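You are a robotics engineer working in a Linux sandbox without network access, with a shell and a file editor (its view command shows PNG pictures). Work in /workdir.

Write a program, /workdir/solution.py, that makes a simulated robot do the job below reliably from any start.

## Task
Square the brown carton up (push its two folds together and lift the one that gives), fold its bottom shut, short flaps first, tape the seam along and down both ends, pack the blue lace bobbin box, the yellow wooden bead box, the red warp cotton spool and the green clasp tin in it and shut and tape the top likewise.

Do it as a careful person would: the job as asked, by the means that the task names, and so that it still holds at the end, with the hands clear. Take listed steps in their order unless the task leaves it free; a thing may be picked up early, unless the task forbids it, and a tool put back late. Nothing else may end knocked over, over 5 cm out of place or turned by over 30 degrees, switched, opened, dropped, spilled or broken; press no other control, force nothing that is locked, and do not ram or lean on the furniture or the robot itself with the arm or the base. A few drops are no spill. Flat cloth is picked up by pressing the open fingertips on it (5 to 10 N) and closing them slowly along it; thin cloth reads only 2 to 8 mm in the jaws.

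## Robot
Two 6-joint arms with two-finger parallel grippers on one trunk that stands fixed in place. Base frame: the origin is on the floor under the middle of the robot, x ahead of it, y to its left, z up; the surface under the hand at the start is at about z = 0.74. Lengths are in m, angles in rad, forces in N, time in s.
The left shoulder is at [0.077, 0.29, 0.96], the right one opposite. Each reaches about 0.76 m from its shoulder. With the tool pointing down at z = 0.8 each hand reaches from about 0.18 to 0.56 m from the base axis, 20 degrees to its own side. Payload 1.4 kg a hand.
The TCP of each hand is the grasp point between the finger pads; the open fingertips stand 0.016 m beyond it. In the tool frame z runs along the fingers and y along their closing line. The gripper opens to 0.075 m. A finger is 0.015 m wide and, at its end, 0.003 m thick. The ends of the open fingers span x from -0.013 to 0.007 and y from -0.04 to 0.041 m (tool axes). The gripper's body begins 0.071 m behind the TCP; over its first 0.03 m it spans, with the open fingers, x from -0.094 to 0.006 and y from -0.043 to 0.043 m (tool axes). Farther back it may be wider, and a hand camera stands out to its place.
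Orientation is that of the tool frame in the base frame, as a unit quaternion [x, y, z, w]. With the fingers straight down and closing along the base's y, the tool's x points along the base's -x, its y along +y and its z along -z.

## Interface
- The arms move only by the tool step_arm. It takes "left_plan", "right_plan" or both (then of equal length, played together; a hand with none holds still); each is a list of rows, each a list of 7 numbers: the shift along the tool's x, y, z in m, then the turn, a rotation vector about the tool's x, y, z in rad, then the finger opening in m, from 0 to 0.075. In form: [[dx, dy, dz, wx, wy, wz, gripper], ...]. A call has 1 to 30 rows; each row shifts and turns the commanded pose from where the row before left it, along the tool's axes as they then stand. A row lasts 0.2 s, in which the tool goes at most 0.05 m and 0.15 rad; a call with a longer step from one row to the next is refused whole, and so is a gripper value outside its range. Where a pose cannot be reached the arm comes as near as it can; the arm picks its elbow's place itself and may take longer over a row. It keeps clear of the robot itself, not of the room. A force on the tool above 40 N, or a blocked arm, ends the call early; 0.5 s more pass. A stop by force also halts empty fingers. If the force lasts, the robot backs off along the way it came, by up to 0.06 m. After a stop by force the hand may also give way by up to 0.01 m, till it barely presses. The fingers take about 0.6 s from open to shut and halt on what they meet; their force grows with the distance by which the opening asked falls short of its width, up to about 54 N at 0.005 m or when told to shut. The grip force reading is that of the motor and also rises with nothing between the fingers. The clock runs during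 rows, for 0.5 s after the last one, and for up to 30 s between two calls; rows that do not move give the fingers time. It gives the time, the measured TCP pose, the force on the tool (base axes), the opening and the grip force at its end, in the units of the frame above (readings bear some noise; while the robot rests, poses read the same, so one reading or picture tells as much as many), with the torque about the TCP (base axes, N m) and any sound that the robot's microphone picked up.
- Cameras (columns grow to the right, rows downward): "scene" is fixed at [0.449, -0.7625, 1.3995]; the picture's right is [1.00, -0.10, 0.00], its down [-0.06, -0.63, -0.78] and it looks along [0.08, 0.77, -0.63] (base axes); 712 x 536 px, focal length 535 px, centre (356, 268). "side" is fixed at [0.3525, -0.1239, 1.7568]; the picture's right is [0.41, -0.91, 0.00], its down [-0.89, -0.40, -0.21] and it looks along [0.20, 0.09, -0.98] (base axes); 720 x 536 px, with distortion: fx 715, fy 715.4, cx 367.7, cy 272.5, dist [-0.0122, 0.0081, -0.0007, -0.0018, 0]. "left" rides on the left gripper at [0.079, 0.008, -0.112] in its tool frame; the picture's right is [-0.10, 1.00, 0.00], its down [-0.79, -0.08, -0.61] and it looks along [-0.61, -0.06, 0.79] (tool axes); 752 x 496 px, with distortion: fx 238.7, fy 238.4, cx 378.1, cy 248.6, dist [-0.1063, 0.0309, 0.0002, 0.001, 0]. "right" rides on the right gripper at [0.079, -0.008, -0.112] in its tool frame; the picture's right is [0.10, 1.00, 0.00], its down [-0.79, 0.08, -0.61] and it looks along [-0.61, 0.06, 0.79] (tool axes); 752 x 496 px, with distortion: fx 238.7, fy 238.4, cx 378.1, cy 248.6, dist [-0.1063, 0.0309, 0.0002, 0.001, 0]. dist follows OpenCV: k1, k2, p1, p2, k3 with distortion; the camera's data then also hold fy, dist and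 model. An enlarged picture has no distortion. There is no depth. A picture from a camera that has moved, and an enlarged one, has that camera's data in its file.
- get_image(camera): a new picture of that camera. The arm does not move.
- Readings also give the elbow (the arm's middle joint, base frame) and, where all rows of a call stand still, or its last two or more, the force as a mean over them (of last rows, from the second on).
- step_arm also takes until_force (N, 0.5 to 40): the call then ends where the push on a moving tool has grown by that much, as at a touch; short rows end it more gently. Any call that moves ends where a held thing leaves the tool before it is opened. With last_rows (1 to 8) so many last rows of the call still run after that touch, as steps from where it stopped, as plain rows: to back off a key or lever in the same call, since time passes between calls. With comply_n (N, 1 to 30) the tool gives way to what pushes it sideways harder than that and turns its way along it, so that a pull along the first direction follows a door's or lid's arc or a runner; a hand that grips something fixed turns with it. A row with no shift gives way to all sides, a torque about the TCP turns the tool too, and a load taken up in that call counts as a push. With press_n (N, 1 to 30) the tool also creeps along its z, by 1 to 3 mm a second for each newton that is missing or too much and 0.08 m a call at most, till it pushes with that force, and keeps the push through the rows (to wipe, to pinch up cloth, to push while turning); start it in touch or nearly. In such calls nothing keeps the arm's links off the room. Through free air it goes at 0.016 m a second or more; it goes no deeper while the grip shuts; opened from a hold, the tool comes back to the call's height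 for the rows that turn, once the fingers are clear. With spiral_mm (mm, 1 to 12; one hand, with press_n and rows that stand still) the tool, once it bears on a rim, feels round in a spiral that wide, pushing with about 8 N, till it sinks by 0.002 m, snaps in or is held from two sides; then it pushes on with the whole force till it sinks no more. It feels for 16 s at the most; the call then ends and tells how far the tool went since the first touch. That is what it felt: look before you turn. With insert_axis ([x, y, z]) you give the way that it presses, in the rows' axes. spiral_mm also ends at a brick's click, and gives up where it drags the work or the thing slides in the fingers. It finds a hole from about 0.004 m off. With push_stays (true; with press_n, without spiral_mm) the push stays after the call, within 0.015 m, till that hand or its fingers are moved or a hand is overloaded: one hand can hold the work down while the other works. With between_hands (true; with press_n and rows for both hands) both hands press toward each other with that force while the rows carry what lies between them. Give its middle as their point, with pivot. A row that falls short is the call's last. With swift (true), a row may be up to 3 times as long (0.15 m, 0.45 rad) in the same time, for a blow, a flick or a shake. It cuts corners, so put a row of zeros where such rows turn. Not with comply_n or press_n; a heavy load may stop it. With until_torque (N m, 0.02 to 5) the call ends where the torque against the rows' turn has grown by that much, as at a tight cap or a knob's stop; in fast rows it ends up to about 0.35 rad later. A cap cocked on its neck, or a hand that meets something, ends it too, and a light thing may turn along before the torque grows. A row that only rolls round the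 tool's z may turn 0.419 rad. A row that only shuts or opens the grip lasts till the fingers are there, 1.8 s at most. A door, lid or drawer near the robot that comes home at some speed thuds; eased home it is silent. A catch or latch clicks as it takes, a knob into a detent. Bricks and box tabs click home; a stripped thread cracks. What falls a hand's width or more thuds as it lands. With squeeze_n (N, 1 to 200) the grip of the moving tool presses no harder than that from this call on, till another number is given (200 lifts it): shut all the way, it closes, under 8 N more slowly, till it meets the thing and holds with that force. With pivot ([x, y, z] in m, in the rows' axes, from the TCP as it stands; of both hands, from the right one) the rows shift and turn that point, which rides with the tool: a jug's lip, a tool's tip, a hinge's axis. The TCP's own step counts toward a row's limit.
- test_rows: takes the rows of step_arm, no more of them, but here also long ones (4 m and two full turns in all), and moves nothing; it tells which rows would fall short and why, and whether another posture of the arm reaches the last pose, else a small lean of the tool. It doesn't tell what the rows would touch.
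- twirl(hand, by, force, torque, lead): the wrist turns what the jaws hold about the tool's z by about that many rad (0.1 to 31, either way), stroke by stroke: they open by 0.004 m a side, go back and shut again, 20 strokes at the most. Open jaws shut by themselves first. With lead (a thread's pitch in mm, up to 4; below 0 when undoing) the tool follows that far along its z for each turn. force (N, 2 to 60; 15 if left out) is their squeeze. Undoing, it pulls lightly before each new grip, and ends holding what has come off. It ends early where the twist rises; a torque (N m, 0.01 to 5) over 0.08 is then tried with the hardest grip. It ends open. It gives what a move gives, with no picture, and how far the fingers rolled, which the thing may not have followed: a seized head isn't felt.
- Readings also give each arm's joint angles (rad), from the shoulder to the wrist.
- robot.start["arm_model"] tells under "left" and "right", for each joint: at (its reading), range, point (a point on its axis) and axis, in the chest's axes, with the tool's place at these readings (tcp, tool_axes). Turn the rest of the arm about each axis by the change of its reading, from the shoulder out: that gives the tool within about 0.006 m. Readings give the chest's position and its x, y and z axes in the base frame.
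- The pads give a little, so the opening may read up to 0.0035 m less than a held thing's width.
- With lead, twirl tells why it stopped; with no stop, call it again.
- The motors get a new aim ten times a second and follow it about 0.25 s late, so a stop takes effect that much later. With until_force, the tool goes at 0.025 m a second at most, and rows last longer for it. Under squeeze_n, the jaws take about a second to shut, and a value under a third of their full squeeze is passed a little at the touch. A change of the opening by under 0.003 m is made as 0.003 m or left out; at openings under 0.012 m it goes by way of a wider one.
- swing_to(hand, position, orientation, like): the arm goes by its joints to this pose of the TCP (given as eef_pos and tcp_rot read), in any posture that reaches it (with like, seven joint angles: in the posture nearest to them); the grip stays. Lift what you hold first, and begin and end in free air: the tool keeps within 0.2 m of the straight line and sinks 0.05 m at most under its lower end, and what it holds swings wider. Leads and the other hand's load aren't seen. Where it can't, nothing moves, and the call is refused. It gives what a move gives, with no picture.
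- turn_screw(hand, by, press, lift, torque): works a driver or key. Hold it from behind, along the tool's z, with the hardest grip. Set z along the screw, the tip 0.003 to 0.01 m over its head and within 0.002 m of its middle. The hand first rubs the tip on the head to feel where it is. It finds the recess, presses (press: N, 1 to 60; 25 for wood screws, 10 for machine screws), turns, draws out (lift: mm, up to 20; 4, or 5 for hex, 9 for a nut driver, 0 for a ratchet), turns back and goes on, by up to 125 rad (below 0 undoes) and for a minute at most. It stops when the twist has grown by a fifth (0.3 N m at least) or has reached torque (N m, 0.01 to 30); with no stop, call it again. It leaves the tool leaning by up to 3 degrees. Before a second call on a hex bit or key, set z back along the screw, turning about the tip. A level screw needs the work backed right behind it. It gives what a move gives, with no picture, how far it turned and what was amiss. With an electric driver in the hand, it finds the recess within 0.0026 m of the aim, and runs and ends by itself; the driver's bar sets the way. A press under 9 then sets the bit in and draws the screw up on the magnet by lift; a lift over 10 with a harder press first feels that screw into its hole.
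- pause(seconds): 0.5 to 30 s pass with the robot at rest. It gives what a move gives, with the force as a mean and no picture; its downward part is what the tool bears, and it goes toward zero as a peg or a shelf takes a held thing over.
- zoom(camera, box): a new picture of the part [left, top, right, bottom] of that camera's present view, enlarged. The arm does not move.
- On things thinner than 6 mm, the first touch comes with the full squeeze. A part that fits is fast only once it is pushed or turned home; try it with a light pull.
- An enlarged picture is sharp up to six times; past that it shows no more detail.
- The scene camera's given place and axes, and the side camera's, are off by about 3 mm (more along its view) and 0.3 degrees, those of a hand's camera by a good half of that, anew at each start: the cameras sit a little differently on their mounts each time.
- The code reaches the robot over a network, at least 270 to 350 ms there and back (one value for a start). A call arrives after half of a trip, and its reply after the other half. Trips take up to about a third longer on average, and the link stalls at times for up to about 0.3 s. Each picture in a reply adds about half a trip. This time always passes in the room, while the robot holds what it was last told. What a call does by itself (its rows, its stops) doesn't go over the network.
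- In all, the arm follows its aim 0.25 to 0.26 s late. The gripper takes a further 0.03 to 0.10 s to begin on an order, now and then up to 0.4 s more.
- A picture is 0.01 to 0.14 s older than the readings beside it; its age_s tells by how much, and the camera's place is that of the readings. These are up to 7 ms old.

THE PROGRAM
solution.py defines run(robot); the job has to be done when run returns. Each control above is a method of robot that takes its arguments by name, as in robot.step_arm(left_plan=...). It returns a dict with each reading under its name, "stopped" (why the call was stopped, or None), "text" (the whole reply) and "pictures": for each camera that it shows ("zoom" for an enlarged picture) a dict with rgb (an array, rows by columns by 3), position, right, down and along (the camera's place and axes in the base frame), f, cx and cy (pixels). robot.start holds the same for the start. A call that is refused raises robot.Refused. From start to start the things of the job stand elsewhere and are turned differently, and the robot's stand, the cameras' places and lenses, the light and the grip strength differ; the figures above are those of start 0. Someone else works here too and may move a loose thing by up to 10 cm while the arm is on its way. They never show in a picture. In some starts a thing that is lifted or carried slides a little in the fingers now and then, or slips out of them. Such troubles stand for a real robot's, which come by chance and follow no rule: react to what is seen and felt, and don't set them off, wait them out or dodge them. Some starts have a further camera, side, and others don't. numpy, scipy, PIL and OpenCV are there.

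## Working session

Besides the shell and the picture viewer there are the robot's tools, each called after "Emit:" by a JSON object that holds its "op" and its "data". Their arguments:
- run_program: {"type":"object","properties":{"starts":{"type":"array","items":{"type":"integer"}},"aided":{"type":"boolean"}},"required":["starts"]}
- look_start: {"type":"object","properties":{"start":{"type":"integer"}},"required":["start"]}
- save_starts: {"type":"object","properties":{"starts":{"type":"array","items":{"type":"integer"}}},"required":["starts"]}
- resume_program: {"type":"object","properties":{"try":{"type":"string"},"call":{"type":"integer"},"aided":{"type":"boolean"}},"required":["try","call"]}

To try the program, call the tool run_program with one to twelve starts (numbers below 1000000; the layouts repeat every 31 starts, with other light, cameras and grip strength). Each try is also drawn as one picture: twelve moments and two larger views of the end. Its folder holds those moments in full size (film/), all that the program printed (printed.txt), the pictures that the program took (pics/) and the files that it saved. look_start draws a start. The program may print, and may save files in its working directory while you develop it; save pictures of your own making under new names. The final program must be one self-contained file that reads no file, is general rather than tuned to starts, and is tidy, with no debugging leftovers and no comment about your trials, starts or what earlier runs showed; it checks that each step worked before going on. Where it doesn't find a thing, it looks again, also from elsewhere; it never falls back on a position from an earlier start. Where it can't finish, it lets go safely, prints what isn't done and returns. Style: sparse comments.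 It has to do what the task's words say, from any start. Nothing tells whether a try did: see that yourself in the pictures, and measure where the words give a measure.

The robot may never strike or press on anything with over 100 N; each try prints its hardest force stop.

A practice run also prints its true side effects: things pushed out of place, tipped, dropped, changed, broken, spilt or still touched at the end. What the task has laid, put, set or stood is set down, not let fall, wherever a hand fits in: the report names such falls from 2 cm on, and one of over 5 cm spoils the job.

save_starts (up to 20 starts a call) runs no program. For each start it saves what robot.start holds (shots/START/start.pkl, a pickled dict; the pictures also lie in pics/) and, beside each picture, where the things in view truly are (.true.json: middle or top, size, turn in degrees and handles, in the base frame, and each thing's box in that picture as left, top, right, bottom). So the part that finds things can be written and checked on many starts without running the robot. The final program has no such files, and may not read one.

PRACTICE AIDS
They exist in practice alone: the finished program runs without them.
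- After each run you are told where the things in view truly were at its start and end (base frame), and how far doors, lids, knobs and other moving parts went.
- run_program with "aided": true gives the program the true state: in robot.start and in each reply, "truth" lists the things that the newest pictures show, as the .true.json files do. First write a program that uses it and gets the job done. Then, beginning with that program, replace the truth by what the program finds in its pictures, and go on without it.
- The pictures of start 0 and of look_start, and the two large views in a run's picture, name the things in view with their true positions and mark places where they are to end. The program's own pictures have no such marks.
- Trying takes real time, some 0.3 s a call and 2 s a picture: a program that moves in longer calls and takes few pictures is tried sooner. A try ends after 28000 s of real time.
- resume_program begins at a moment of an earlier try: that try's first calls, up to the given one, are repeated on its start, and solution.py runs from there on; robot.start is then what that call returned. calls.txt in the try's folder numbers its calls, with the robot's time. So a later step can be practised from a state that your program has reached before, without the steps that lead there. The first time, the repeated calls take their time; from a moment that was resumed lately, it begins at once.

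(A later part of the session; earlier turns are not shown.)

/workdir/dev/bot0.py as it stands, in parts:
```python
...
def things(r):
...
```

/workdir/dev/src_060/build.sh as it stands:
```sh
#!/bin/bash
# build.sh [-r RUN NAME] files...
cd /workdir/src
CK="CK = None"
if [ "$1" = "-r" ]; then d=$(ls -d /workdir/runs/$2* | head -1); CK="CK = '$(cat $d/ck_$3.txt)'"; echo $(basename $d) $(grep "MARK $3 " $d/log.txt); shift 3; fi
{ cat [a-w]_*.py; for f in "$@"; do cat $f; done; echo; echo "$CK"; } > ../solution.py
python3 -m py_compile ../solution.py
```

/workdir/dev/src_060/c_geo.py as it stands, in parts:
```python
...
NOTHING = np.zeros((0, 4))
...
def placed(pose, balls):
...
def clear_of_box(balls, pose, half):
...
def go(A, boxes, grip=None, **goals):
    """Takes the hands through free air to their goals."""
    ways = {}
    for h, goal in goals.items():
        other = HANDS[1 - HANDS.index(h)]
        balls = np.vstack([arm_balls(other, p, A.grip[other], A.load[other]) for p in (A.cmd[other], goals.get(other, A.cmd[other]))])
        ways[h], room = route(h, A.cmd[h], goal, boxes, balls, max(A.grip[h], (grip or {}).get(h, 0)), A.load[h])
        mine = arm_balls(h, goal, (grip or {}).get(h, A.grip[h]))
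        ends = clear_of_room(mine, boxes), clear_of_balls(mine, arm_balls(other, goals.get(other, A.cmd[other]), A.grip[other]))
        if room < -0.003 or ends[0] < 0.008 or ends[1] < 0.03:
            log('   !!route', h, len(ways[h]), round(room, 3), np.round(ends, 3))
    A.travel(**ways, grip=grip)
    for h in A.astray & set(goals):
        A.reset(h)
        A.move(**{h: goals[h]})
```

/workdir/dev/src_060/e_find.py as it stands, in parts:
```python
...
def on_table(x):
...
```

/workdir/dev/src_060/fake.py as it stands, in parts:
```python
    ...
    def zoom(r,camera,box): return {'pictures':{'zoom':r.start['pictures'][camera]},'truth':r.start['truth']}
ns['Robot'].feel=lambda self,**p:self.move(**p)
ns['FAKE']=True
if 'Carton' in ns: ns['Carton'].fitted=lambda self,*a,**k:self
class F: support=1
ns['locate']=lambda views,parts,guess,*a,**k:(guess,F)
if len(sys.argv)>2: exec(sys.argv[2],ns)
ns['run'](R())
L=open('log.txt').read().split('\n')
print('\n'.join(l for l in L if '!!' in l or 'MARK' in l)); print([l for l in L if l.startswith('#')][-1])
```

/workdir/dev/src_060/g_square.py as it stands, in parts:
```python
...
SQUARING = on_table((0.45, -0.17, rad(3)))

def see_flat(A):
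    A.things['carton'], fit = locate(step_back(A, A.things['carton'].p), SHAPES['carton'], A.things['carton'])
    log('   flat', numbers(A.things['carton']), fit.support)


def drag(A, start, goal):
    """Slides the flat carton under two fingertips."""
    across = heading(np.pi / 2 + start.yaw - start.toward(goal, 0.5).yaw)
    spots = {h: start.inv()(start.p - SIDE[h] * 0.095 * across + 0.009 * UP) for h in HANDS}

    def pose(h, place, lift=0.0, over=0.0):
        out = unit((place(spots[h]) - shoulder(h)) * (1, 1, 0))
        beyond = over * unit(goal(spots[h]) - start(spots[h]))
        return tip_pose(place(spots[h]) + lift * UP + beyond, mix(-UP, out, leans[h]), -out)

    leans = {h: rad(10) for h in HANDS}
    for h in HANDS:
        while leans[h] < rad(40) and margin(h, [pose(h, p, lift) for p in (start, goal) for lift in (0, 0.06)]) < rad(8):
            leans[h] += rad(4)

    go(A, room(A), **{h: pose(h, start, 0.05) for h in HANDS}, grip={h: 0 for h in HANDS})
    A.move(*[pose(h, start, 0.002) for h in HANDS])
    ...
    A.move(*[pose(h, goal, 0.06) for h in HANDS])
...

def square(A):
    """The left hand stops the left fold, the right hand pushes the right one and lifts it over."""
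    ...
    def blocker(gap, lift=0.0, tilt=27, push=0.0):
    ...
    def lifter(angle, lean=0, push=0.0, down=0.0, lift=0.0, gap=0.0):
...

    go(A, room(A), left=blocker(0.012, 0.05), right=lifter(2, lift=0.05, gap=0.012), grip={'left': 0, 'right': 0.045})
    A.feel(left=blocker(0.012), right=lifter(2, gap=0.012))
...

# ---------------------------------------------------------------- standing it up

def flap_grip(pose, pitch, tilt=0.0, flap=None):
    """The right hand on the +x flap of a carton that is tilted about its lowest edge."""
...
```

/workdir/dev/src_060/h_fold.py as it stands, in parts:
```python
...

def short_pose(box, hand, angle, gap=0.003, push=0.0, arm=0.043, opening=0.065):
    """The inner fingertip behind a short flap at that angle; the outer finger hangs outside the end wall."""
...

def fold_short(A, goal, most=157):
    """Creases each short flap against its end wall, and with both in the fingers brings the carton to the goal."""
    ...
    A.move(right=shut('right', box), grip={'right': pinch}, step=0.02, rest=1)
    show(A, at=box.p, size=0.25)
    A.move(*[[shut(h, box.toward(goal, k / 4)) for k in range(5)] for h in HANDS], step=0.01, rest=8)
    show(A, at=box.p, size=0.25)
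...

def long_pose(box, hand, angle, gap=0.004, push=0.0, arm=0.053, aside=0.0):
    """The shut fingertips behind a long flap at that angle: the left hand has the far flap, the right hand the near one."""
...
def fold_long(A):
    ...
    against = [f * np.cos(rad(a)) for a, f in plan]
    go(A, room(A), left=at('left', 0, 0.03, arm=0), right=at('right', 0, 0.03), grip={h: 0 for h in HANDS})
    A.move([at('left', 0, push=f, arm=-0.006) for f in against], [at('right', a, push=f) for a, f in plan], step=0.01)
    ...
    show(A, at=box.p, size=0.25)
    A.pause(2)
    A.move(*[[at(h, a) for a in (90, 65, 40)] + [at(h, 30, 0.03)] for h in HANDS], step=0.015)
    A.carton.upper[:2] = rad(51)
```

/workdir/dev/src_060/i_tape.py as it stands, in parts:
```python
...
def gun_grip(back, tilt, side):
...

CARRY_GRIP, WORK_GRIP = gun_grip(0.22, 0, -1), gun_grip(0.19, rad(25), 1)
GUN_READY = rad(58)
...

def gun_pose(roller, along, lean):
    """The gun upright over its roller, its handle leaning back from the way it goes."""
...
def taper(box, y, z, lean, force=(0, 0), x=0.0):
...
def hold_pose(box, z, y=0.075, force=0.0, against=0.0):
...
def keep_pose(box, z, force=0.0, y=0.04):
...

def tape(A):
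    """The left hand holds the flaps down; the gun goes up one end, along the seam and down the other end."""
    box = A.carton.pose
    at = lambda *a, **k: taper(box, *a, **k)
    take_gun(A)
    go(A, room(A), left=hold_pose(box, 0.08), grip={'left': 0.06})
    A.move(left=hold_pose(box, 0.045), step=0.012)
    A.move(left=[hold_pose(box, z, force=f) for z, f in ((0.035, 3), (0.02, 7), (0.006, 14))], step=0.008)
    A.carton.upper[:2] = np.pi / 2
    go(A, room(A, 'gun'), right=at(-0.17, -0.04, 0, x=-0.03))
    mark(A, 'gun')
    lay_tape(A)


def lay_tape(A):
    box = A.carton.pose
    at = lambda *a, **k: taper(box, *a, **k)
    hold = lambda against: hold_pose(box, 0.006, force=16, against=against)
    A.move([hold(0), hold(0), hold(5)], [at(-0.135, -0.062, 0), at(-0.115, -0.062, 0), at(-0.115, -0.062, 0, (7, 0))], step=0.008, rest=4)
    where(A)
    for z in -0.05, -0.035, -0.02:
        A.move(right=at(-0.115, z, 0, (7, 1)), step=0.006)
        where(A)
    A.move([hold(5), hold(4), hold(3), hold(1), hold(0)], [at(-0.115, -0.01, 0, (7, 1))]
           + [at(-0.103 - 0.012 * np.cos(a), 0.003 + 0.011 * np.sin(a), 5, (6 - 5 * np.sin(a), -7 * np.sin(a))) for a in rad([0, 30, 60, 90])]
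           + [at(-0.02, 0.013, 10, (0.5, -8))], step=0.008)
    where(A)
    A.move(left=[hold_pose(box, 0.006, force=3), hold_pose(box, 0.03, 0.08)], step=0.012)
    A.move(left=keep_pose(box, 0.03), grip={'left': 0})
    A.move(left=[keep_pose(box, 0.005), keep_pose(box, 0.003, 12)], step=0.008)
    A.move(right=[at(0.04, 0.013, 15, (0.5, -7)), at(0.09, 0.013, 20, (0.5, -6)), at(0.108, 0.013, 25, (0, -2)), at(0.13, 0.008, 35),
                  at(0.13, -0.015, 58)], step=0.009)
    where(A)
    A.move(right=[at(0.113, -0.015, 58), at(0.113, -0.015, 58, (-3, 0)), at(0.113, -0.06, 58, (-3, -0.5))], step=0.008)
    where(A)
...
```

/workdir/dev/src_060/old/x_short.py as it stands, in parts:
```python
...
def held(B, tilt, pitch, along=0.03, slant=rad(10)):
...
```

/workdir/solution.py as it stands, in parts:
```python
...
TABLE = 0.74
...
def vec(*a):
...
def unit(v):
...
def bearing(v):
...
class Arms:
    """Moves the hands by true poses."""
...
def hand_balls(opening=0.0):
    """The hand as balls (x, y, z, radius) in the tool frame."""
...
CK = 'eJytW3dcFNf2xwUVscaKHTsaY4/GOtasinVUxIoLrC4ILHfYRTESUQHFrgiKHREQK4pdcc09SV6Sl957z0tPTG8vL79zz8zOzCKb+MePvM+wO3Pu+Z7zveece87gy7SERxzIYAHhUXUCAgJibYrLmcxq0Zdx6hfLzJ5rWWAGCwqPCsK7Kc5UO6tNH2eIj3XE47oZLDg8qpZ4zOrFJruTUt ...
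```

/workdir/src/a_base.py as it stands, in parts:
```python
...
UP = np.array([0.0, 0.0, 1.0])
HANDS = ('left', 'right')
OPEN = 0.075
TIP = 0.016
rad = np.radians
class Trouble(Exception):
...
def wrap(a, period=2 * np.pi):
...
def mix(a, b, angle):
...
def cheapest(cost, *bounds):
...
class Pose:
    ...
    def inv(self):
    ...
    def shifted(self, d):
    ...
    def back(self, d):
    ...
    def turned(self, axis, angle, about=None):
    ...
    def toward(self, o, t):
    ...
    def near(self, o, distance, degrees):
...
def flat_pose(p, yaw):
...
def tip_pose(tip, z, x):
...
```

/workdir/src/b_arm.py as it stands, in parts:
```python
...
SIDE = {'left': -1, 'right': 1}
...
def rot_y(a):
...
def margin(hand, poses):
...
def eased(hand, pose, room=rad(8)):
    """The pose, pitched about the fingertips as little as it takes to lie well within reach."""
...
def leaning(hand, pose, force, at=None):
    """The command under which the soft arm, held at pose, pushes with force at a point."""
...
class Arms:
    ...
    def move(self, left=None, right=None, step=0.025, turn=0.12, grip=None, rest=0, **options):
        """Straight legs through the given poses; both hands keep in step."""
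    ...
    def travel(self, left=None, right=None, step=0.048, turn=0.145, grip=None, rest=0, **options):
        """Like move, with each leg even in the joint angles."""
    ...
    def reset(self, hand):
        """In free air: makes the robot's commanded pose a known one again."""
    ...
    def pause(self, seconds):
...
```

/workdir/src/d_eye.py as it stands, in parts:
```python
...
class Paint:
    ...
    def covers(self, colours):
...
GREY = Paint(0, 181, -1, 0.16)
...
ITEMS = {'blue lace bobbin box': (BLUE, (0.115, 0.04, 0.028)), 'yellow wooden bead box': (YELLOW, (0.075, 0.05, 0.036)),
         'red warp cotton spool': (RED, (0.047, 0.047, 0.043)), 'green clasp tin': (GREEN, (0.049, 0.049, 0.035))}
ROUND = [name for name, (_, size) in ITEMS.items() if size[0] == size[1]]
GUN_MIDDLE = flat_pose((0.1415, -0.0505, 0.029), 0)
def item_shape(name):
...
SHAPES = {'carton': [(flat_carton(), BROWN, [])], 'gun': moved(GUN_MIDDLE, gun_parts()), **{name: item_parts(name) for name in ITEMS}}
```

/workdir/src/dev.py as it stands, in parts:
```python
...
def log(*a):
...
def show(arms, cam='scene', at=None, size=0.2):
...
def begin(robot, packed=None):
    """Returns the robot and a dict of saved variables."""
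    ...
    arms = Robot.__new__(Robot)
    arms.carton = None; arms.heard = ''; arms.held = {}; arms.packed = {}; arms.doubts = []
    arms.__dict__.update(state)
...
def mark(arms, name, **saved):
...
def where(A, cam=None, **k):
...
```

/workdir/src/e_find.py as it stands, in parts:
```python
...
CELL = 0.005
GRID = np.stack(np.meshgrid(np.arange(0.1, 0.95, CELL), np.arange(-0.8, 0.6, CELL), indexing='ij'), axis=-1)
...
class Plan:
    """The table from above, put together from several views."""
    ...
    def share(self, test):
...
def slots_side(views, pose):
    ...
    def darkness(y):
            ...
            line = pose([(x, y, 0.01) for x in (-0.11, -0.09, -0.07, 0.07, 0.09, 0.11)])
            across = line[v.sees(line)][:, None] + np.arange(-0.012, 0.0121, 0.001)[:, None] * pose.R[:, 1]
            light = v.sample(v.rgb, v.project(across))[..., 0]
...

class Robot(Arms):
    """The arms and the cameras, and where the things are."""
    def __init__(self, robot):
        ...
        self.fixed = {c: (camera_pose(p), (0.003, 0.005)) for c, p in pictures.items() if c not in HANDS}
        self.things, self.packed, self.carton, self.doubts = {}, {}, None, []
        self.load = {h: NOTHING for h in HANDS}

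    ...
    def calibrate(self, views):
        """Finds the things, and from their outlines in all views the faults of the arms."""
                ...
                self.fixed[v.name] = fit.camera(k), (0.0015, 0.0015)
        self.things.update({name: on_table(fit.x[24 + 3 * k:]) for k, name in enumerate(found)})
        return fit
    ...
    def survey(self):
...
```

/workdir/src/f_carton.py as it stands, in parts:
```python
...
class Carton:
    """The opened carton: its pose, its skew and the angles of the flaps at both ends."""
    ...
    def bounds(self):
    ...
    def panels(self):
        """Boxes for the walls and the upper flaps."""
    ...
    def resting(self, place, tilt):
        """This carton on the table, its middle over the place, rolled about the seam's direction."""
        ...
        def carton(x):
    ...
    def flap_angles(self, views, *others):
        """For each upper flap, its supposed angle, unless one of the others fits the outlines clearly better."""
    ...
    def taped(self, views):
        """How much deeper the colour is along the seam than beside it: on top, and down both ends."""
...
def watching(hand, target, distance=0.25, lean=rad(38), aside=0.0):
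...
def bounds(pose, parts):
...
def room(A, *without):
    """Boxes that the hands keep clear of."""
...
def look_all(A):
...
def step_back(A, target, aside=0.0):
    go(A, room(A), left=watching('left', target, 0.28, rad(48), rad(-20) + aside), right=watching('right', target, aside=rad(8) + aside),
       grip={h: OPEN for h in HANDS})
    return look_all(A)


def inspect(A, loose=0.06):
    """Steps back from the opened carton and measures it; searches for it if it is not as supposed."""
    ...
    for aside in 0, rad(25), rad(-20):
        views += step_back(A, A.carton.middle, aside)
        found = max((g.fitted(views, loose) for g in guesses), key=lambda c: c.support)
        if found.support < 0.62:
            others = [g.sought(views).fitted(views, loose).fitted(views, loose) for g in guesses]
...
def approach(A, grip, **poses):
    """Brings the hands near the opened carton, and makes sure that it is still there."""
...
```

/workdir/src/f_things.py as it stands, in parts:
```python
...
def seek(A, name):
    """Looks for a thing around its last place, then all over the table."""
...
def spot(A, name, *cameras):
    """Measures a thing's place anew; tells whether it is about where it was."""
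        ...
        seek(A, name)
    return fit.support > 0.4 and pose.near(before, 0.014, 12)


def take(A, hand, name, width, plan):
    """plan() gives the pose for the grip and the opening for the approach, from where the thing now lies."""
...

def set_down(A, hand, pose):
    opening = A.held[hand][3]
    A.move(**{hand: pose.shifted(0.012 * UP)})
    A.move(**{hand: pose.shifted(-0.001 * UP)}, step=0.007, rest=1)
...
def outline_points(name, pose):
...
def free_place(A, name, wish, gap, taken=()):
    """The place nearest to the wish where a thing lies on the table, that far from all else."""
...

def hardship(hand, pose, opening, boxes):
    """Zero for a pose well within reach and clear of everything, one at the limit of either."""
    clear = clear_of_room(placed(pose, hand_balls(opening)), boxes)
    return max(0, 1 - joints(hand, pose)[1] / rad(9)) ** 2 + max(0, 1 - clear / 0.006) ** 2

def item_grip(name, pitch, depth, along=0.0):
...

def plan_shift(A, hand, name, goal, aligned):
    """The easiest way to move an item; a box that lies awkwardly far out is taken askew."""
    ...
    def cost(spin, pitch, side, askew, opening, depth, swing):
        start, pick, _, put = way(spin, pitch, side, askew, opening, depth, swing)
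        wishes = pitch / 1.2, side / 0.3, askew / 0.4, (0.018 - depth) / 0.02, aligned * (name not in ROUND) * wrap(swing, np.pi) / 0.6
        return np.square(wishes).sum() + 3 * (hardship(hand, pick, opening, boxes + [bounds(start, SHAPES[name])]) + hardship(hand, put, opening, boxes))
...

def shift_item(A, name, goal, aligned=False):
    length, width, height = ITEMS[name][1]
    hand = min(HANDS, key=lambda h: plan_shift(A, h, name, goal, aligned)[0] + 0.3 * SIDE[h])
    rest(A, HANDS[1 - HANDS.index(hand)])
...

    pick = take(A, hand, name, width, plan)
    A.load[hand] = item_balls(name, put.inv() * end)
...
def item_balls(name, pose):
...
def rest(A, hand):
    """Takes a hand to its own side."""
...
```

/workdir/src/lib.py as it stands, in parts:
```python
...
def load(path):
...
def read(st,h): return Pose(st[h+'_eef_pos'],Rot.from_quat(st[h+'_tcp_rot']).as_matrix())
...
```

```bash
cd /workdir/src && grep -h "^#10[0-9] \|^#11[0-2] " ../runs/058*/log.txt | cut -c1-120; python3 - <<'E'
def sub(f,a,b,n=1):
    s=open(f).read(); assert a in s,(f,a); open(f,'w').write(s.replace(a,b) if n==0 else s.replace(a,b,n))
f='f_things.py'
sub(f,"goal, aligned):","goal):")
sub(f,"aligned * (name not in ROUND) * wrap","loose * wrap")
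sub(f,"goal, aligned=False):","goal):")
sub(f,"goal, aligned)","goal)",0)
sub(f,"    length, width, height = ITEMS[name][1]\n    hand = min","    hand = min")
sub(f,"    pick = take(A, hand, name, width, plan)","    pick = take(A, hand, name, ITEMS[name][1][1], plan)")
sub(f,'''def set_down(A, hand, pose):
    opening = A.held[hand][3]
''','''def set_down(A, hand, pose, opening=None):
    opening = opening or A.held[hand][3]
''')
sub('e_find.py','''        self.things.update({name''','''        self.things.update({name''')
sub('e_find.py','''        return fit

    def feel''','''        self.table = table_map(views, self.things)

    def feel''')
sub('e_find.py','''class Robot(Arms):''','''def table_map(views, things):
    """For each cell of the grid, how far inside the table's open top it lies."""
    top = (Plan(views, 0).share(lambda c: GREY.covers(c) & (np.abs(np.log(c[..., 1] + 0.01)) < 0.45)) > 0.5).astype(np.uint8)
    for name, pose in things.items():
        corners = pose(np.vstack([s for solids, _, _ in SHAPES[name] for s in solids]))[:, :2]
        outline = cv2.convexHull(np.rint((corners - GRID[0, 0])[:, ::-1] / CELL).astype(np.int32))
        cv2.polylines(cv2.fillConvexPoly(top, outline, 1), [outline], True, 1, 5)
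    top = ndimage.binary_opening(ndimage.binary_fill_holes(top), iterations=3)
    return ndimage.distance_transform_edt(top) * CELL


class Robot(Arms):''')
sub('c_geo.py','''    A.travel(**ways, grip=grip)
    for h in A.astray & set(goals):
        A.reset(h)
        A.move(**{h: goals[h]})''','''    if ways:
        A.travel(**ways, grip=grip)
    for h in A.astray & set(goals):
        A.reset(h)
        A.travel(**{h: goals[h]})''')
E
cat > j_turn.py <<'E'


# ---------------------------------------------------------------- turning the carton

TURNING = on_table((0.44, -0.1, 0))


def carry(A, place, angle=0.0):
    """Takes the carton by its end walls, rolls it about the seam's direction and sets it down with its middle over the place."""
    start = A.carton
    stages = {t: start.resting(start.place.toward(place, t), start.tilt + t * angle) for t in np.arange(9) / 8}
    lift, force = (0.014, 10) if angle else (0.005, 8)

    def clamp(hand, stance, t, lift=0.0, gap=0.0, force=0.0):
        steep, slope, spin = stance
        axes = stages[t].place.R
        inward = SIDE[hand] * axes[:, 1]
        tip = stages[t].middle + (lift - 0.004) * UP - (0.108 + gap) * inward
        grip = tip_pose(tip, mix(axes @ rot_y(slope + (t - 0.5) * angle)[:, 0], inward, steep), inward)
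        grip = grip.turned(grip.R[:, 2], spin)
        return leaning(hand, grip, force * inward, tip) if force else grip

    def stance_for(hand):
        boxes = {t: room(A, 'carton') + [stages[t].bounds()] for t in (0, 0.5, 1)}
        def cost(*stance):
            return (stance[0] - 1.05) ** 2 + sum(hardship(hand, clamp(hand, stance, t, gap=gap), 0, boxes[t], 0.02)
                                                 for t, gap in ((0, 0.025), (0.5, 0.02), (1, 0.025)))
        stance, price = cheapest(cost, (0.5, 1.15), (0.3, 1.9), (-4, 4))
        log('   stance', hand, np.degrees(stance).round(), round(price, 2))
        return stance

    stances = {h: stance_for(h) for h in HANDS}
    both = lambda *rows: [[clamp(h, stances[h], *row) for row in rows] for h in HANDS]
    approach(A, {h: 0 for h in HANDS}, **{h: clamp(h, stances[h], 0, gap=0.035) for h in HANDS})
    A.carton, A.doubts = stages[1], [start] * (angle != 0)
    A.move(*both((0, 0, 0.004), (0, 0, 0, 3), (0, 0, 0, force)), step=0.01)
    A.move(*both(*[(t, lift, 0, force) for t in stages], (1, -0.001, 0, force)), step=0.012, turn=0.07)
    A.move(*both((1, -0.001, 0, 3), (1, 0, 0.004), (1, 0, 0.035)), step=0.008)


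def bring(A, place, distance=0.025, degrees=8):
    """Sees to it that the opened carton stands at the place."""
    for _ in range(3):
        inspect(A)
        if A.carton.place.near(place, distance, degrees):
            return
        carry(A, place)
    raise Trouble('the carton does not come to its place')


def upend(A):
    """Rolls the carton, a quarter turn at a time, till the end to be worked on is up."""
    for _ in range(8):
        inspect(A)
        if abs(A.carton.tilt) < 0.5:
            return
        if A.carton.place.near(TURNING, 0.05, 12):
            carry(A, TURNING, -np.pi / 2 if 0 < A.carton.tilt < 2.5 else np.pi / 2)
        else:
            carry(A, TURNING)
    raise Trouble('the carton does not turn over')


def change_ends(A):
    old = A.carton
    A.carton = Carton(old.pose * Pose((0, 0, -0.1), rot_y(np.pi)), -old.skew, old.lower[[1, 0, 2, 3]], rad([87, 87, 95, 95]))
E
cat > k_pack.py <<'E'


# ---------------------------------------------------------------- packing

PACKING = on_table((0.44, -0.19, rad(7)))
STAGE = on_table((0.405, 0.045, rad(8)))
SLOTS = dict(zip(ITEMS, ((-0.03, 0.033), (0.03, -0.05), (0.028, 0.026), (-0.03, -0.06))))
FLOOR = -0.099


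def plan_pack(A, name):
    """The right hand's grip that suits both the item where it lies and its slot in the carton."""
    length, width, height = ITEMS[name][1]
    slot = A.carton.pose * flat_pose((*SLOTS[name], FLOOR), np.pi / 2)
    boxes = room(A, name, 'carton') + A.carton.panels() + [bounds(pose, SHAPES[n]) for n, pose in A.packed.items()]
    opening = min(OPEN, width + 0.024)

    def way(spin, pitch, depth, along, lean, nod):
        start = A.things[name].turned(UP, spin if name in ROUND else np.pi * round(spin / np.pi))
        grip = item_grip(name, pitch, depth, along * (length - width))
        end = slot.turned(slot.R[:, 0], lean).turned(slot.R[:, 1], nod)
        return start * grip, end.shifted((slot.p[2] - end(item_shape(name))[:, 2].min()) * UP) * grip

    def cost(spin, pitch, depth, along, lean, nod):
        pick, put = way(spin, pitch, depth, along, lean, nod)
        wishes = (0.02 - depth) / 0.025, along, lean / 0.6, nod / 0.3
        return np.square(wishes).sum() + hardship('right', pick, opening, boxes) + hardship('right', put, width + 0.004, boxes, 0.012)

    x, price = cheapest(cost, (-np.pi, np.pi), (-0.3, 0.5), (0.008, 0.02), (-0.35, 0.35), (-0.25, 0.25), (-0.14, 0.14))
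    log('   pack', name, np.degrees(x[[1, 4, 5]]).round(), x[2:4], round(price, 2))
    return price, slot, *way(*x), opening


def pack(A, name):
    width = ITEMS[name][1][1]
    if name not in A.things:
        seek(A, name)
    for _ in range(3):
        if A.things[name].near(Pose(STAGE.p, A.things[name].R), 0.1, 1) and plan_pack(A, name)[0] < 1.5:
            break
        shift_item(A, name, free_place(A, name, STAGE, 0.02))
    rest(A, 'left')
    slot = put = None

    def plan():
        nonlocal slot, put
        price, slot, pick, put, opening = plan_pack(A, name)
        if price > 2:
            raise Trouble(f'the {name} lies awkwardly')
        return pick, opening

    pick = take(A, 'right', name, width, plan)
    A.load['right'] = item_balls(name, pick.inv() * A.things[name])
    over = put.shifted(0.195 * UP - 0.6 * SLOTS[name][0] * A.carton.pose.R[:, 0])
    A.move(right=eased('right', pick.shifted(0.09 * UP), rad(3)))
    go(A, room(A, name), right=eased('right', over, rad(3)))
    show(A, 'right')
    A.move(right=[over.toward(put, 0.3), put.shifted(0.05 * UP)], step=0.02)
    set_down(A, 'right', put, width + 0.008)
    A.packed[name] = slot
    del A.things[name]
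    A.move(right=eased('right', over, rad(3)), grip={'right': OPEN * 0.7})
    show(A, 'right')
E
cat > l_job.py <<'E'


# ---------------------------------------------------------------- the job

WORKPLACE = on_table((0.44, -0.15, 0)), (0.18, 0.235, 0.1)


def get_ready(A):
    A.calibrate(A.survey())
    for name in SHAPES:
        if name not in A.things:
            seek(A, name)


def clear_table(A):
    """Takes the tape gun and the items out of the carton's way."""
    flat = A.things['carton']
    sweep = [bounds(flat.toward(SQUARING, t), SHAPES['carton']) for t in np.linspace(0.2, 1, 5)]
    if not A.things['gun'].near(Pose(A.things['gun'].p, GUN_READY.R), 1, 10):
        shift_gun(A, free_place(A, 'gun', GUN_READY, 0.02, sweep))
    for name in sorted(ITEMS, key=lambda n: A.things[n].p[0] if n in A.things else 0):
        if name not in A.things:
            seek(A, name)
        if min(clear_of_box(outline_points(name, A.things[name]), *box) - gap for box, gap in [(WORKPLACE, 0)] + [(b, 0.012) for b in sweep]) < 0:
            shift_item(A, name, free_place(A, name, on_table((0.47, 0.25, 0)), 0.035, sweep + [WORKPLACE]))


def open_up(A):
    for _ in range(8):
        see_flat(A)
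        start = A.things['carton']
        if start.near(SQUARING, 0.022, 7):
            return square(A)
        drag(A, on_table((*SQUARING.p[:2], start.yaw + np.clip(wrap(SQUARING.yaw - start.yaw), -0.6, 0.6))))
    raise Trouble('the flat carton does not come to its place')


def check_flaps(A, which, low, high, what):
    angles = np.degrees(A.carton.flap_angles(inspect(A, 0.15), -50, 5, 50, 90))
    log('   flaps', angles.round())
    A.carton.upper = rad(angles)
    if not ((low < angles[which]) & (angles[which] < high)).all():
        raise Trouble(what)


def close_short(A, most):
    inspect(A)
    if not A.carton.place.near(TAPING, 0.07, 50):
        bring(A, TAPING)
    fold_short(A, most)
    check_flaps(A, [2, 3], 45, 180, 'a short flap stays up')


def close_long(A):
    bring(A, TAPING, 0.03, 10)
    fold_long(A)
    check_flaps(A, [0, 1], 32, 180, 'a long flap stays up')


def seal(A):
    bring(A, TAPING, 0.03, 10)
    tape(A)
    if (A.carton.taped(inspect(A)) < 0.1).any():
        raise Trouble('the tape does not cover the seam and both ends')


def open_top(A):
    bring(A, PACKING, 0.018, 6)
    spread(A)
    check_flaps(A, [2, 3], -100, -30, 'a short flap stands in the way')


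def put_back(A):
    shift_gun(A, A.home)
    if not A.things['gun'].near(A.home, 0.03, 15):
        raise Trouble('the tape gun is not back in its place')


def let_go(A):
    """Sets down what is held and draws both hands back."""
    for h in HANDS:
        try:
            if h in A.held:
                name, _, pose, _ = A.held[h]
                A.move(**{h: eased(h, A.read(h).back(0.03).shifted(0.06 * UP))})
                go(A, room(A, name), **{h: eased(h, pose.shifted(0.07 * UP))})
                set_down(A, h, pose)
            A.load[h] = NOTHING
            A.move(**{h: A.read(h)}, grip={h: min(OPEN, A.opening(h) + 0.008)})
            A.move(**{h: eased(h, A.read(h).back(0.06).shifted(0.02 * UP))}, step=0.02)
            A.reset(h)
        except (Trouble, A.robot.Refused) as trouble:
            print(f'While letting go: {trouble}')


def insist(A, step, *arguments):
    for tries_left in range(3, -1, -1):
        try:
            return step(A, *arguments)
        except (Trouble, A.robot.Refused) as trouble:
            print(f'Setback: {trouble}')
            log('!!SETBACK', step.__name__, trouble)
            let_go(A)
            if not tries_left:
                raise Trouble(trouble)


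JOB = [('find the things', get_ready),
       ('make room', clear_table),
       ('square the carton up', open_up),
       ('stand it bottom up', upend),
       ("fold the bottom's short flaps", close_short, 157),
       ("fold the bottom's long flaps", close_long),
       ('tape the bottom', seal),
       ('change ends', change_ends),
       ('turn the carton over', upend),
       ('open the top', open_top),
       *[(f'pack the {name}', pack, name) for name in ITEMS],
       ("fold the top's short flaps", close_short, 142),
       ("fold the top's long flaps", close_long),
       ('tape the top', seal),
       ('put the tape gun back', put_back)]
E
cat > x_job.py <<'E'


def run(robot):
    A, S = begin(robot, CK)
    for k, (what, *step) in enumerate(JOB):
        if k <= S.get('k', FIRST - 1):
            continue
        log('==== STEP', k, what, 't', A.state['time'])
        try:
            insist(A, *step)
        except Trouble as trouble:
            print(f'Not done ({trouble}): ' + '; '.join(s[0] for s in JOB[k:]))
            return
        mark(A, f's{k}', k=k)
        if k >= LAST:
            return
E
python3 - <<'E'
def sub(f,a,b,n=1):
    s=open(f).read(); assert a in s,(f,a); open(f,'w').write(s.replace(a,b) if n==0 else s.replace(a,b,n))
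def cut(f,a,b,new):
    s=open(f).read(); i=s.index(a); j=s.index(b,i) if b else len(s); open(f,'w').write(s[:i]+new+s[j:])
sub('f_things.py',"def hardship(hand, pose, opening, boxes):","def hardship(hand, pose, opening, boxes, gap=0.006):")
sub('f_things.py',"clear / 0.006","clear / gap")
f='g_square.py'
cut(f,'def see_flat','    across =','''def see_flat(A):
    if 'carton' not in A.things:
        seek(A, 'carton')
    step_back(A, A.things['carton'].p)
    spot(A, 'carton', *HANDS, *A.fixed)


def reach_flat(A, grip, **poses):
    go(A, room(A), grip, **poses)
    before = A.things['carton']
    if not spot(A, 'carton', *HANDS, *A.fixed):
        raise Trouble('the flat carton has moved')
    A.things['carton'] = before


def drag(A, goal):
    """Slides the flat carton under two fingertips."""
    start = A.things['carton']
''')
sub(f,"go(A, room(A), **{h: pose(h, start, 0.05) for h in HANDS}, grip={h: 0 for h in HANDS})","reach_flat(A, {h: 0 for h in HANDS}, **{h: pose(h, start, 0.05) for h in HANDS})")
sub(f,"go(A, room(A), left=blocker(0.012, 0.05), right=lifter(2, lift=0.05, gap=0.012), grip={'left': 0, 'right': 0.045})","reach_flat(A, {'left': 0, 'right': 0.045}, left=blocker(0.012, 0.05), right=lifter(2, lift=0.05, gap=0.012))")
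cut(f,"\n\n# ---------------------------------------------------------------- standing it up",None,'')
f='f_carton.py'
sub(f,"       grip={h: OPEN for h in HANDS})\n    return look_all(A)\n","       grip={h: OPEN for h in HANDS})\n")
sub(f,"        views += step_back(A, A.carton.middle, aside)\n","        step_back(A, A.carton.middle, aside)\n        views += look_all(A)\n")
f='h_fold.py'
sub(f,"def short_pose(","TAPING = on_table((0.43, -0.145, rad(42)))\n\n\ndef short_pose(")
cut(f,'def fold_short','def long_pose','''def spread(A):
    """Bends both short flaps outward, out of the way of the packing hand."""
    at = lambda h, *a, **k: short_pose(A.carton.pose, h, *a, **k)
    approach(A, {h: 0.065 for h in HANDS}, **{h: at(h, 0, -0.028, arm=0.095) for h in HANDS})
    plan = (0, 0), (-10, 2.5), (-20, 4), (-35, 3.6), (-50, 3.3), (-70, 3.2), (-90, 3.3)
    A.move(*[[at(h, 0, -0.028)] + [at(h, a, -0.003, -f) for a, f in plan] for h in HANDS], step=0.012, rest=5)
    A.move(*[[at(h, a, -0.003) for a in (-70, -45)] + [at(h, -20, -0.01, arm=0.095)] for h in HANDS], step=0.02)
    A.carton.upper[2:] = rad(-50)


def fold_short(A, most):
    """Creases each short flap against its end wall, and with both in the fingers brings the carton to the taping place."""
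    box, goal = A.carton.pose, A.carton.resting(TAPING, 0)
    at = lambda h, *a, **k: short_pose(box, h, *a, **k)
    pinch = 0.043 * np.sin(rad(most)) + 0.0042
    shut = lambda h, place: short_pose(place, h, most, 0.0015, opening=pinch)
    plan = (0, 0), (10, 2.5), (20, 4.2), (30, 3.8), (45, 3.5), (60, 3.2), (75, 3.2), (90, 3.3), (115, 3.5)
    against = [max(0, f * np.cos(rad(a))) for a, f in plan]
    if A.carton.upper[2:].min() < rad(-20):
        approach(A, {h: 0.065 for h in HANDS}, **{h: at(h, 0, 0.088, arm=0.02) for h in HANDS})
        A.move(*[[at(h, 0, 0.03, 1, 0.025), at(h, 0, push=2.5), at(h, 20, push=3.5), at(h, 35, push=3.5)] for h in HANDS], step=0.012)
        A.move(at('left', 0, 0.03), [at('right', 0, 0.03), at('right', 0, 0.03, arm=-0.012)], step=0.02)
        A.carton.upper[2:] = 0
    else:
        approach(A, {h: 0.065 for h in HANDS}, left=at('left', 0, 0.03), right=at('right', 0, 0.03, arm=-0.012))
    A.move([at('left', a, push=f) for a, f in plan], [at('right', 0, push=f, arm=-0.012) for f in against], step=0.01)
    A.move(shut('left', box), at('right', 0, 0.02), grip={'left': pinch}, step=0.02, rest=1)
    A.move([leaning('left', shut('left', box), -f * box.R[:, 1]) for f in against], [at('right', a, push=f) for a, f in plan], step=0.01)
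    A.move(right=shut('right', box), grip={'right': pinch}, step=0.02, rest=1)
    A.carton, A.carton.upper[2:] = goal, rad(90)
    A.move(*[[shut(h, box.toward(goal.pose, k / 4)) for k in range(5)] for h in HANDS], step=0.01, rest=8)
    box = goal.pose
    A.move(*[[at(h, a) for a in (115, 90, 70)] + [at(h, 70).back(0.05)] for h in HANDS], grip={h: 0.065 for h in HANDS}, step=0.02)


''')
sub(f,"    go(A, room(A), left=at('left', 0, 0.03, arm=0), right=at('right', 0, 0.03), grip={h: 0 for h in HANDS})","    approach(A, {h: 0 for h in HANDS}, left=at('left', 0, 0.03, arm=0), right=at('right', 0, 0.03))")
sub(f,"    show(A, at=box.p, size=0.25)\n","",0)
sub(f,"    A.pause(2)\n","    A.pause(2)\n    log('   long tips', [box.inv()(A.read(h)((0, 0, TIP))) for h in HANDS])\n")
f='i_tape.py'
cut(f,'CARRY_GRIP, WORK','def gun_pose','''WORK_GRIP = gun_grip(0.19, rad(25), 1)
HANDLE = 0.018
GUN_READY = on_table((0.43, -0.53, rad(58)))
GUN_BALLS = np.array([(-0.105, 0.058, 0, 0.059), (0, 0, 0, 0.03), (-0.04, 0.02, 0, 0.035), (-0.27, 0.033, 0, 0.022)])


def shift_gun(A, goal):
    if 'gun' not in A.things:
        seek(A, 'gun')

    def plan():
        ends = [(p * GUN_MIDDLE).shifted(up * UP) for p in (A.things['gun'], goal) for up in (0, 0.03)]
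        grips = [gun_grip(0.22, rad(tilt), -1) for tilt in range(0, 50, 5)]
        return ends[0] * max(grips, key=lambda g: min(margin('right', [p * g for p in ends]), rad(8))), 0.05

    pose = take(A, 'right', 'gun', HANDLE, plan)
    start = A.things['gun']
    A.home = A.home or start
    way = [start.toward(goal, k / 4) * start.inv() * pose for k in range(5)]
    A.move(right=[p.shifted(0.028 * UP) for p in way], step=0.02)
    set_down(A, 'right', way[-1])
    A.things['gun'] = goal
    spot(A, 'gun', 'right')


def take_gun(A):
    def plan():
        if abs(wrap(A.things['gun'].yaw - GUN_READY.yaw)) > rad(15):
            shift_gun(A, free_place(A, 'gun', GUN_READY, 0.02))
        return A.things['gun'] * GUN_MIDDLE * WORK_GRIP, 0.05

    if 'gun' not in A.things:
        seek(A, 'gun')
    pose = take(A, 'right', 'gun', HANDLE, plan)
    A.load['right'] = placed(WORK_GRIP.inv(), GUN_BALLS)
    A.move(right=pose.shifted(0.15 * UP))


def lay_gun(A):
    pose = A.held['right'][2]
    go(A, room(A, 'gun'), right=pose.shifted(0.12 * UP))
    A.move(right=pose.shifted(0.04 * UP))
    set_down(A, 'right', pose)


''')
cut(f,'def tape(A)',None,'''def tape(A):
    """The left hand holds the flaps down; the gun goes up one end, along the seam and down the other end."""
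    box = A.carton.pose
    at = lambda *a, **k: taper(box, *a, **k)
    hold = lambda against: hold_pose(box, 0.006, force=16, against=against)
    take_gun(A)
    approach(A, {'left': 0.06}, left=hold_pose(box, 0.08))
    A.move(left=hold_pose(box, 0.045), step=0.012)
    A.move(left=[hold_pose(box, z, force=f) for z, f in ((0.035, 3), (0.02, 7), (0.006, 14))], step=0.008)
    A.carton.upper[:2] = np.pi / 2
    go(A, room(A, 'gun'), right=at(-0.17, -0.04, 0, x=-0.03))
    A.move([hold(0), hold(0), hold(5)], [at(-0.135, -0.062, 0), at(-0.115, -0.062, 0), at(-0.115, -0.062, 0, (7, 0))], step=0.008, rest=4)
    where(A)
    A.move(right=[at(-0.115, z, 0, (7, 1)) for z in (-0.055, -0.02)], step=0.004)
    A.move([hold(5), hold(4), hold(3), hold(1), hold(0)], [at(-0.115, -0.01, 0, (7, 1))]
           + [at(-0.103 - 0.012 * np.cos(a), 0.003 + 0.011 * np.sin(a), 5, (6 - 5 * np.sin(a), -7 * np.sin(a))) for a in rad([0, 30, 60, 90])]
           + [at(-0.02, 0.013, 10, (0.5, -8))], step=0.008)
    where(A)
    A.move(left=[hold_pose(box, 0.006, force=3), hold_pose(box, 0.03, 0.08)], step=0.012)
    A.move(left=keep_pose(box, 0.03), grip={'left': 0})
    A.move(left=[keep_pose(box, 0.005), keep_pose(box, 0.003, 12)], step=0.008)
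    A.move(right=[at(0.04, 0.013, 15, (0.5, -7)), at(0.09, 0.013, 20, (0.5, -6)), at(0.108, 0.013, 25, (0, -2)), at(0.13, 0.008, 35),
                  at(0.13, -0.015, 58)], step=0.009)
    A.move(right=[at(0.113, -0.015, 58), at(0.113, -0.015, 58, (-3, 0)), at(0.113, -0.06, 58, (-3, -0.5))], step=0.008)
    where(A)
    A.heard = ''
    for lean in 42, 36, 31, 26:
        A.move(right=at(0.113, -0.06, lean, (-3, 0)), step=0.008)
        if 'snap' in A.heard:
            break
    A.move([keep_pose(box, 0.003, 6), keep_pose(box, 0.005), keep_pose(box, 0.05)], [at(0.14, -0.055, 40), at(0.15, 0, 30), at(0.13, 0.06, 20)], step=0.015)
    go(A, room(A, 'gun'), left=watching('left', box((0, 0.1, -0.05)), 0.28, rad(48), rad(-20)), grip={'left': OPEN})
    lay_gun(A)
''')
sub('e_find.py',"        self.things, self.packed, self.carton, self.doubts = {}, {}, None, []\n","        self.things, self.packed, self.doubts = {}, {}, []\n        self.carton = self.table = self.home = None\n")
sub('dev.py',"arms.doubts = []","arms.doubts = []; arms.home = None")
E
grep -h "heard" ../runs/058*/log.txt | head -3; python3 -c "
import pickle,glob
R=pickle.load(open(glob.glob('/workdir/runs/058*/rec.pkl')[0],'rb'))
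print([(n,s['heard']) for n,c,s in R if s.get('heard')])"
```

```text
#102 t200 r [342 -513 843] e[-0 0 1|0 -1 -0] F[-2 2 0] o49.9 
#103 t202 r [343 -513 764] e[0 1 2|-0 -0 -0] F[-1 1 1] o49.9 
#104 t203 r [343 -513 764] e[0 0 2|-0 -0 -0] F[-1 0 2] o21.8 
#105 t206 r [391 -558 765] e[1 -1 3|-0 -1 -0] F[-2 -0 3] o21.8 
#106 t209 r [391 -559 766] e[1 -2 4|-0 -1 -1] F[-0 1 0] o49.9 
#107 t210 r [388 -558 841] e[-1 -1 -1|0 -0 -0] F[-0 0 -2] o49.9 
#108 t216 r [386 -560 836] e[-1 1 1|-0 -0 0] F[-2 3 1] o49.9 
#109 t218 r [405 -533 765] e[-0 -1 3|-1 -0 0] F[-1 -0 4] o49.9 
#110 t219 r [407 -533 765] e[1 -1 3|-0 -0 -0] F[-2 3 4] o21.8 
#111 t222 r [404 -538 905] e[-2 -6 -7|-2 1 0] F[-2 3 -6] o21.8 
#112 t223 l [371 -77 1001] e[-1 2 -1|0 0 -0] F[-3 4 -2] o60.1 
#117 t241 r [529 -248 1054] e[23 -26 -4|-10 -8 -3] F[4 -5 -7] o21.8 ['heard: rip']
#118 t242 r [529 -248 1068] e[23 -26 -5|-10 -8 -4] F[5 -6 -6] o21.8 ['heard: rip']
#119 t244 r [530 -248 1084] e[23 -26 -4|-10 -8 -4] F[3 -4 -6] o21.8 ['heard: rip']
[(117, 'rip'), (118, 'rip'), (119, 'rip'), (120, 'rip, rip, rip'), (124, 'rip, rip, rip'), (126, 'rip, rip'), (127, 'snap')]
```

```bash
cd /workdir/src && sed -i 's/^HANDLE = 0.018/HANDLE = 0.024/' i_tape.py && python3 - <<'E'
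s=open('fake.py').read()
i=s.index("ns['Robot'].feel")
s=s[:i]+'''ns['Robot'].feel=lambda self,**p:self.move(**p)
ns['FAKE']=True
exec("""
Carton.fitted=lambda self,*a,**k:setattr(self,'support',1) or self
Carton.flap_angles=lambda self,*a:self.upper
Carton.taped=lambda self,*a:np.ones(3)
spot=lambda *a:True
WIDTH=[0]
_take=take
def take(A,hand,name,width,plan):
    WIDTH[0]=width; return _take(A,hand,name,width,plan)
Arms.opening=lambda self,h:self.held[h][1] if h in self.held else self.grip[h] or WIDTH[0]
def calibrate(self,views):
    T=self.robot.truth
    for n in ITEMS: self.things[n]=on_table((*T[n]['centre'][:2],rad(T[n].get('yaw',0))))
    t=T['brown carton back wall']; v=-unit(vec(*t['axis'][:2],0))
    self.things['carton']=flat_pose(vec(*t['centre'][:2],TABLE)-0.07*np.cross(v,UP),bearing(v))
    g=T.get('red tape gun',{'centre':(0.5,-0.48),'yaw':5})
    self.things['gun']=on_table((*g['centre'][:2],rad(g['yaw'])))
    self.table=table_map(views[:len(self.robot.start['pictures'])],self.things)
Robot.calibrate=calibrate
Robot.look=lambda self,*c:[]
LOW_SPOTS=[]
_report=report
def report(self,track,aim):
    _report(self,track,aim)
    if 'left' in track and not self.held:
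        for p in track['left']:
            b=placed(p,hand_balls(self.grip['left'])); LOW_SPOTS.append((self.robot.n,b[b[:,2]-b[:,3]<0.79]))
""",ns)
src=open('/workdir/solution.py').read()
exec(src[src.index('def square(A)'):src.index('# ---',src.index('def square(A)'))].replace('0.002 < closer < 0.03','True'),ns)
if len(sys.argv)>2: exec(sys.argv[2],ns)
ns['run'](R())
L=open('log.txt').read().split('\\n')
print('\\n'.join(l[:150] for l in L if any(w in l for w in ('!!','STEP','plan','stance','pack')))); print([l for l in L if l.startswith('#')][-1])
pickle.dump(ns['LOW_SPOTS'],open('low.pkl','wb'))
'''
open('fake.py','w').write(s)
E
cat > cfg.py <<'E'
FIRST, LAST = 0, 99
E
./build.sh dev.py x_job.py cfg.py; ls [a-w]_*.py; time python3 fake.py 25
```

```text
a_base.py
b_arm.py
c_geo.py
d_eye.py
e_find.py
f_carton.py
f_things.py
g_square.py
h_fold.py
i_tape.py
j_turn.py
k_pack.py
l_job.py
==== STEP 0 find the things t 0.0
==== STEP 1 make room t 24.549999999999997
==== STEP 2 square the carton up t 41.6
   !!MARGIN right 1.3 call 34 row 10 [ 40.  67.  37.  87. 102. -51.]
   !!MARGIN right 1.4 call 36 row 0 [ 40.  65.  39.  87. 103. -51.]
==== STEP 3 stand it bottom up t 86.25
   stance left [60. 84. 74.] 0.0
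   stance right [ 60.  54. -36.] 0.0
   !!route left 2 -0.004 [0.065 0.223]
==== STEP 4 fold the bottom's short flaps t 108.95
   !!route right 2 -0.006 [0.027 0.256]
==== STEP 5 fold the bottom's long flaps t 137.00000000000003
==== STEP 6 tape the bottom t 160.75000000000006
   !!route left 2 -0.037 [0.065 0.138]
==== STEP 7 change ends t 247.00000000000003
==== STEP 8 turn the carton over t 247.00000000000003
   stance left [  60.   88. -142.] 0.0
   stance right [38. 30. 31.] 0.15
   !!route left 2 -0.005 [0.037 0.24 ]
   stance left [ 60.  91. 212.] 0.0
   stance right [  60.   57. -149.] 0.0
   stance left [ 58.  83. 196.] 0.0
   stance right [ 57.  54. -25.] 0.0
==== STEP 9 open the top t 309.5999999999999
   stance left [  60.  105. -125.] 0.0
   stance right [ 58.  70. -96.] 0.0
   !!route right 2 -0.004 [0.065 0.207]
==== STEP 10 pack the blue lace bobbin box t 339.4999999999999
   plan left blue lace bobbin box [-0.  0.  0. -0.] [0.0528 0.0149] 0.02
   plan right blue lace bobbin box [ 52. -16. -31.   3.] [0.0607 0.0081] 6.59
   plan left blue lace bobbin box [-0.  0.  0. -0.] [0.0528 0.0149] 0.02
   pack blue lace bobbin box [13.  9.  2.] [ 0.0129 -0.0663] 0.17
   pack blue lace bobbin box [13.  9.  2.] [ 0.0129 -0.0663] 0.17
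==== STEP 11 pack the yellow wooden bead box t 384.1499999999997
   plan left yellow wooden bead box [-5. -8.  3. -1.] [0.0696 0.0174] 0.24
   plan right yellow wooden bead box [54. -6. -6.  5.] [0.0709 0.0144] 0.88
   plan left yellow wooden bead box [-5. -8.  3. -1.] [0.0696 0.0174] 0.24
   pack yellow wooden bead box [  3. -10.   8.] [ 0.0167 -0.0324] 0.4
   pack yellow wooden bead box [  3. -10.   8.] [ 0.0167 -0.0324] 0.4
==== STEP 12 pack the red warp cotton spool t 431.3999999999995
   plan left red warp cotton spool [-0.  0.  0. 15.] [0.0742 0.018 ] 0.0
   plan right red warp cotton spool [ 24.   0.   0. -25.] [0.061  0.0182] 0.12
   plan left red warp cotton spool [-0.  0.  0. 15.] [0.0742 0.018 ] 0.0
   pack red warp cotton spool [ 6. -5. -1.] [ 0.0169 -0.0032] 0.23
   pack red warp cotton spool [ 6. -5. -1.] [ 0.0169 -0.0032] 0.23
   !!route right 2 0.004 [0.008 0.074]
==== STEP 13 pack the green clasp tin t 480.44999999999936
   plan left green clasp tin [-0.  0.  0. 29.] [0.064 0.018] 0.0
   plan right green clasp tin [ 57.   0.   0. -20.] [0.0725 0.008 ] 13.65
   plan left green clasp tin [-0.  0.  0. 29.] [0.064 0.018] 0.0
   pack green clasp tin [-11.   3.   1.] [ 0.0186 -0.057 ] 1.19
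   pack green clasp tin [-11.   3.   1.] [ 0.0186 -0.057 ] 1.19
==== STEP 14 fold the top's short flaps t 531.0999999999995
==== STEP 15 fold the top's long flaps t 565.4499999999994
==== STEP 16 tape the top t 589.1999999999992
   !!route left 2 -0.027 [0.065 0.138]
==== STEP 17 put the tape gun back t 676.8499999999993
#279 t693 r [423 -504 837] e[-0 0 0|-0 -0 0] F[0 0 -0] o50.0 ['']
real	0m44.718s
user	0m44.479s
sys	0m0.306s
```

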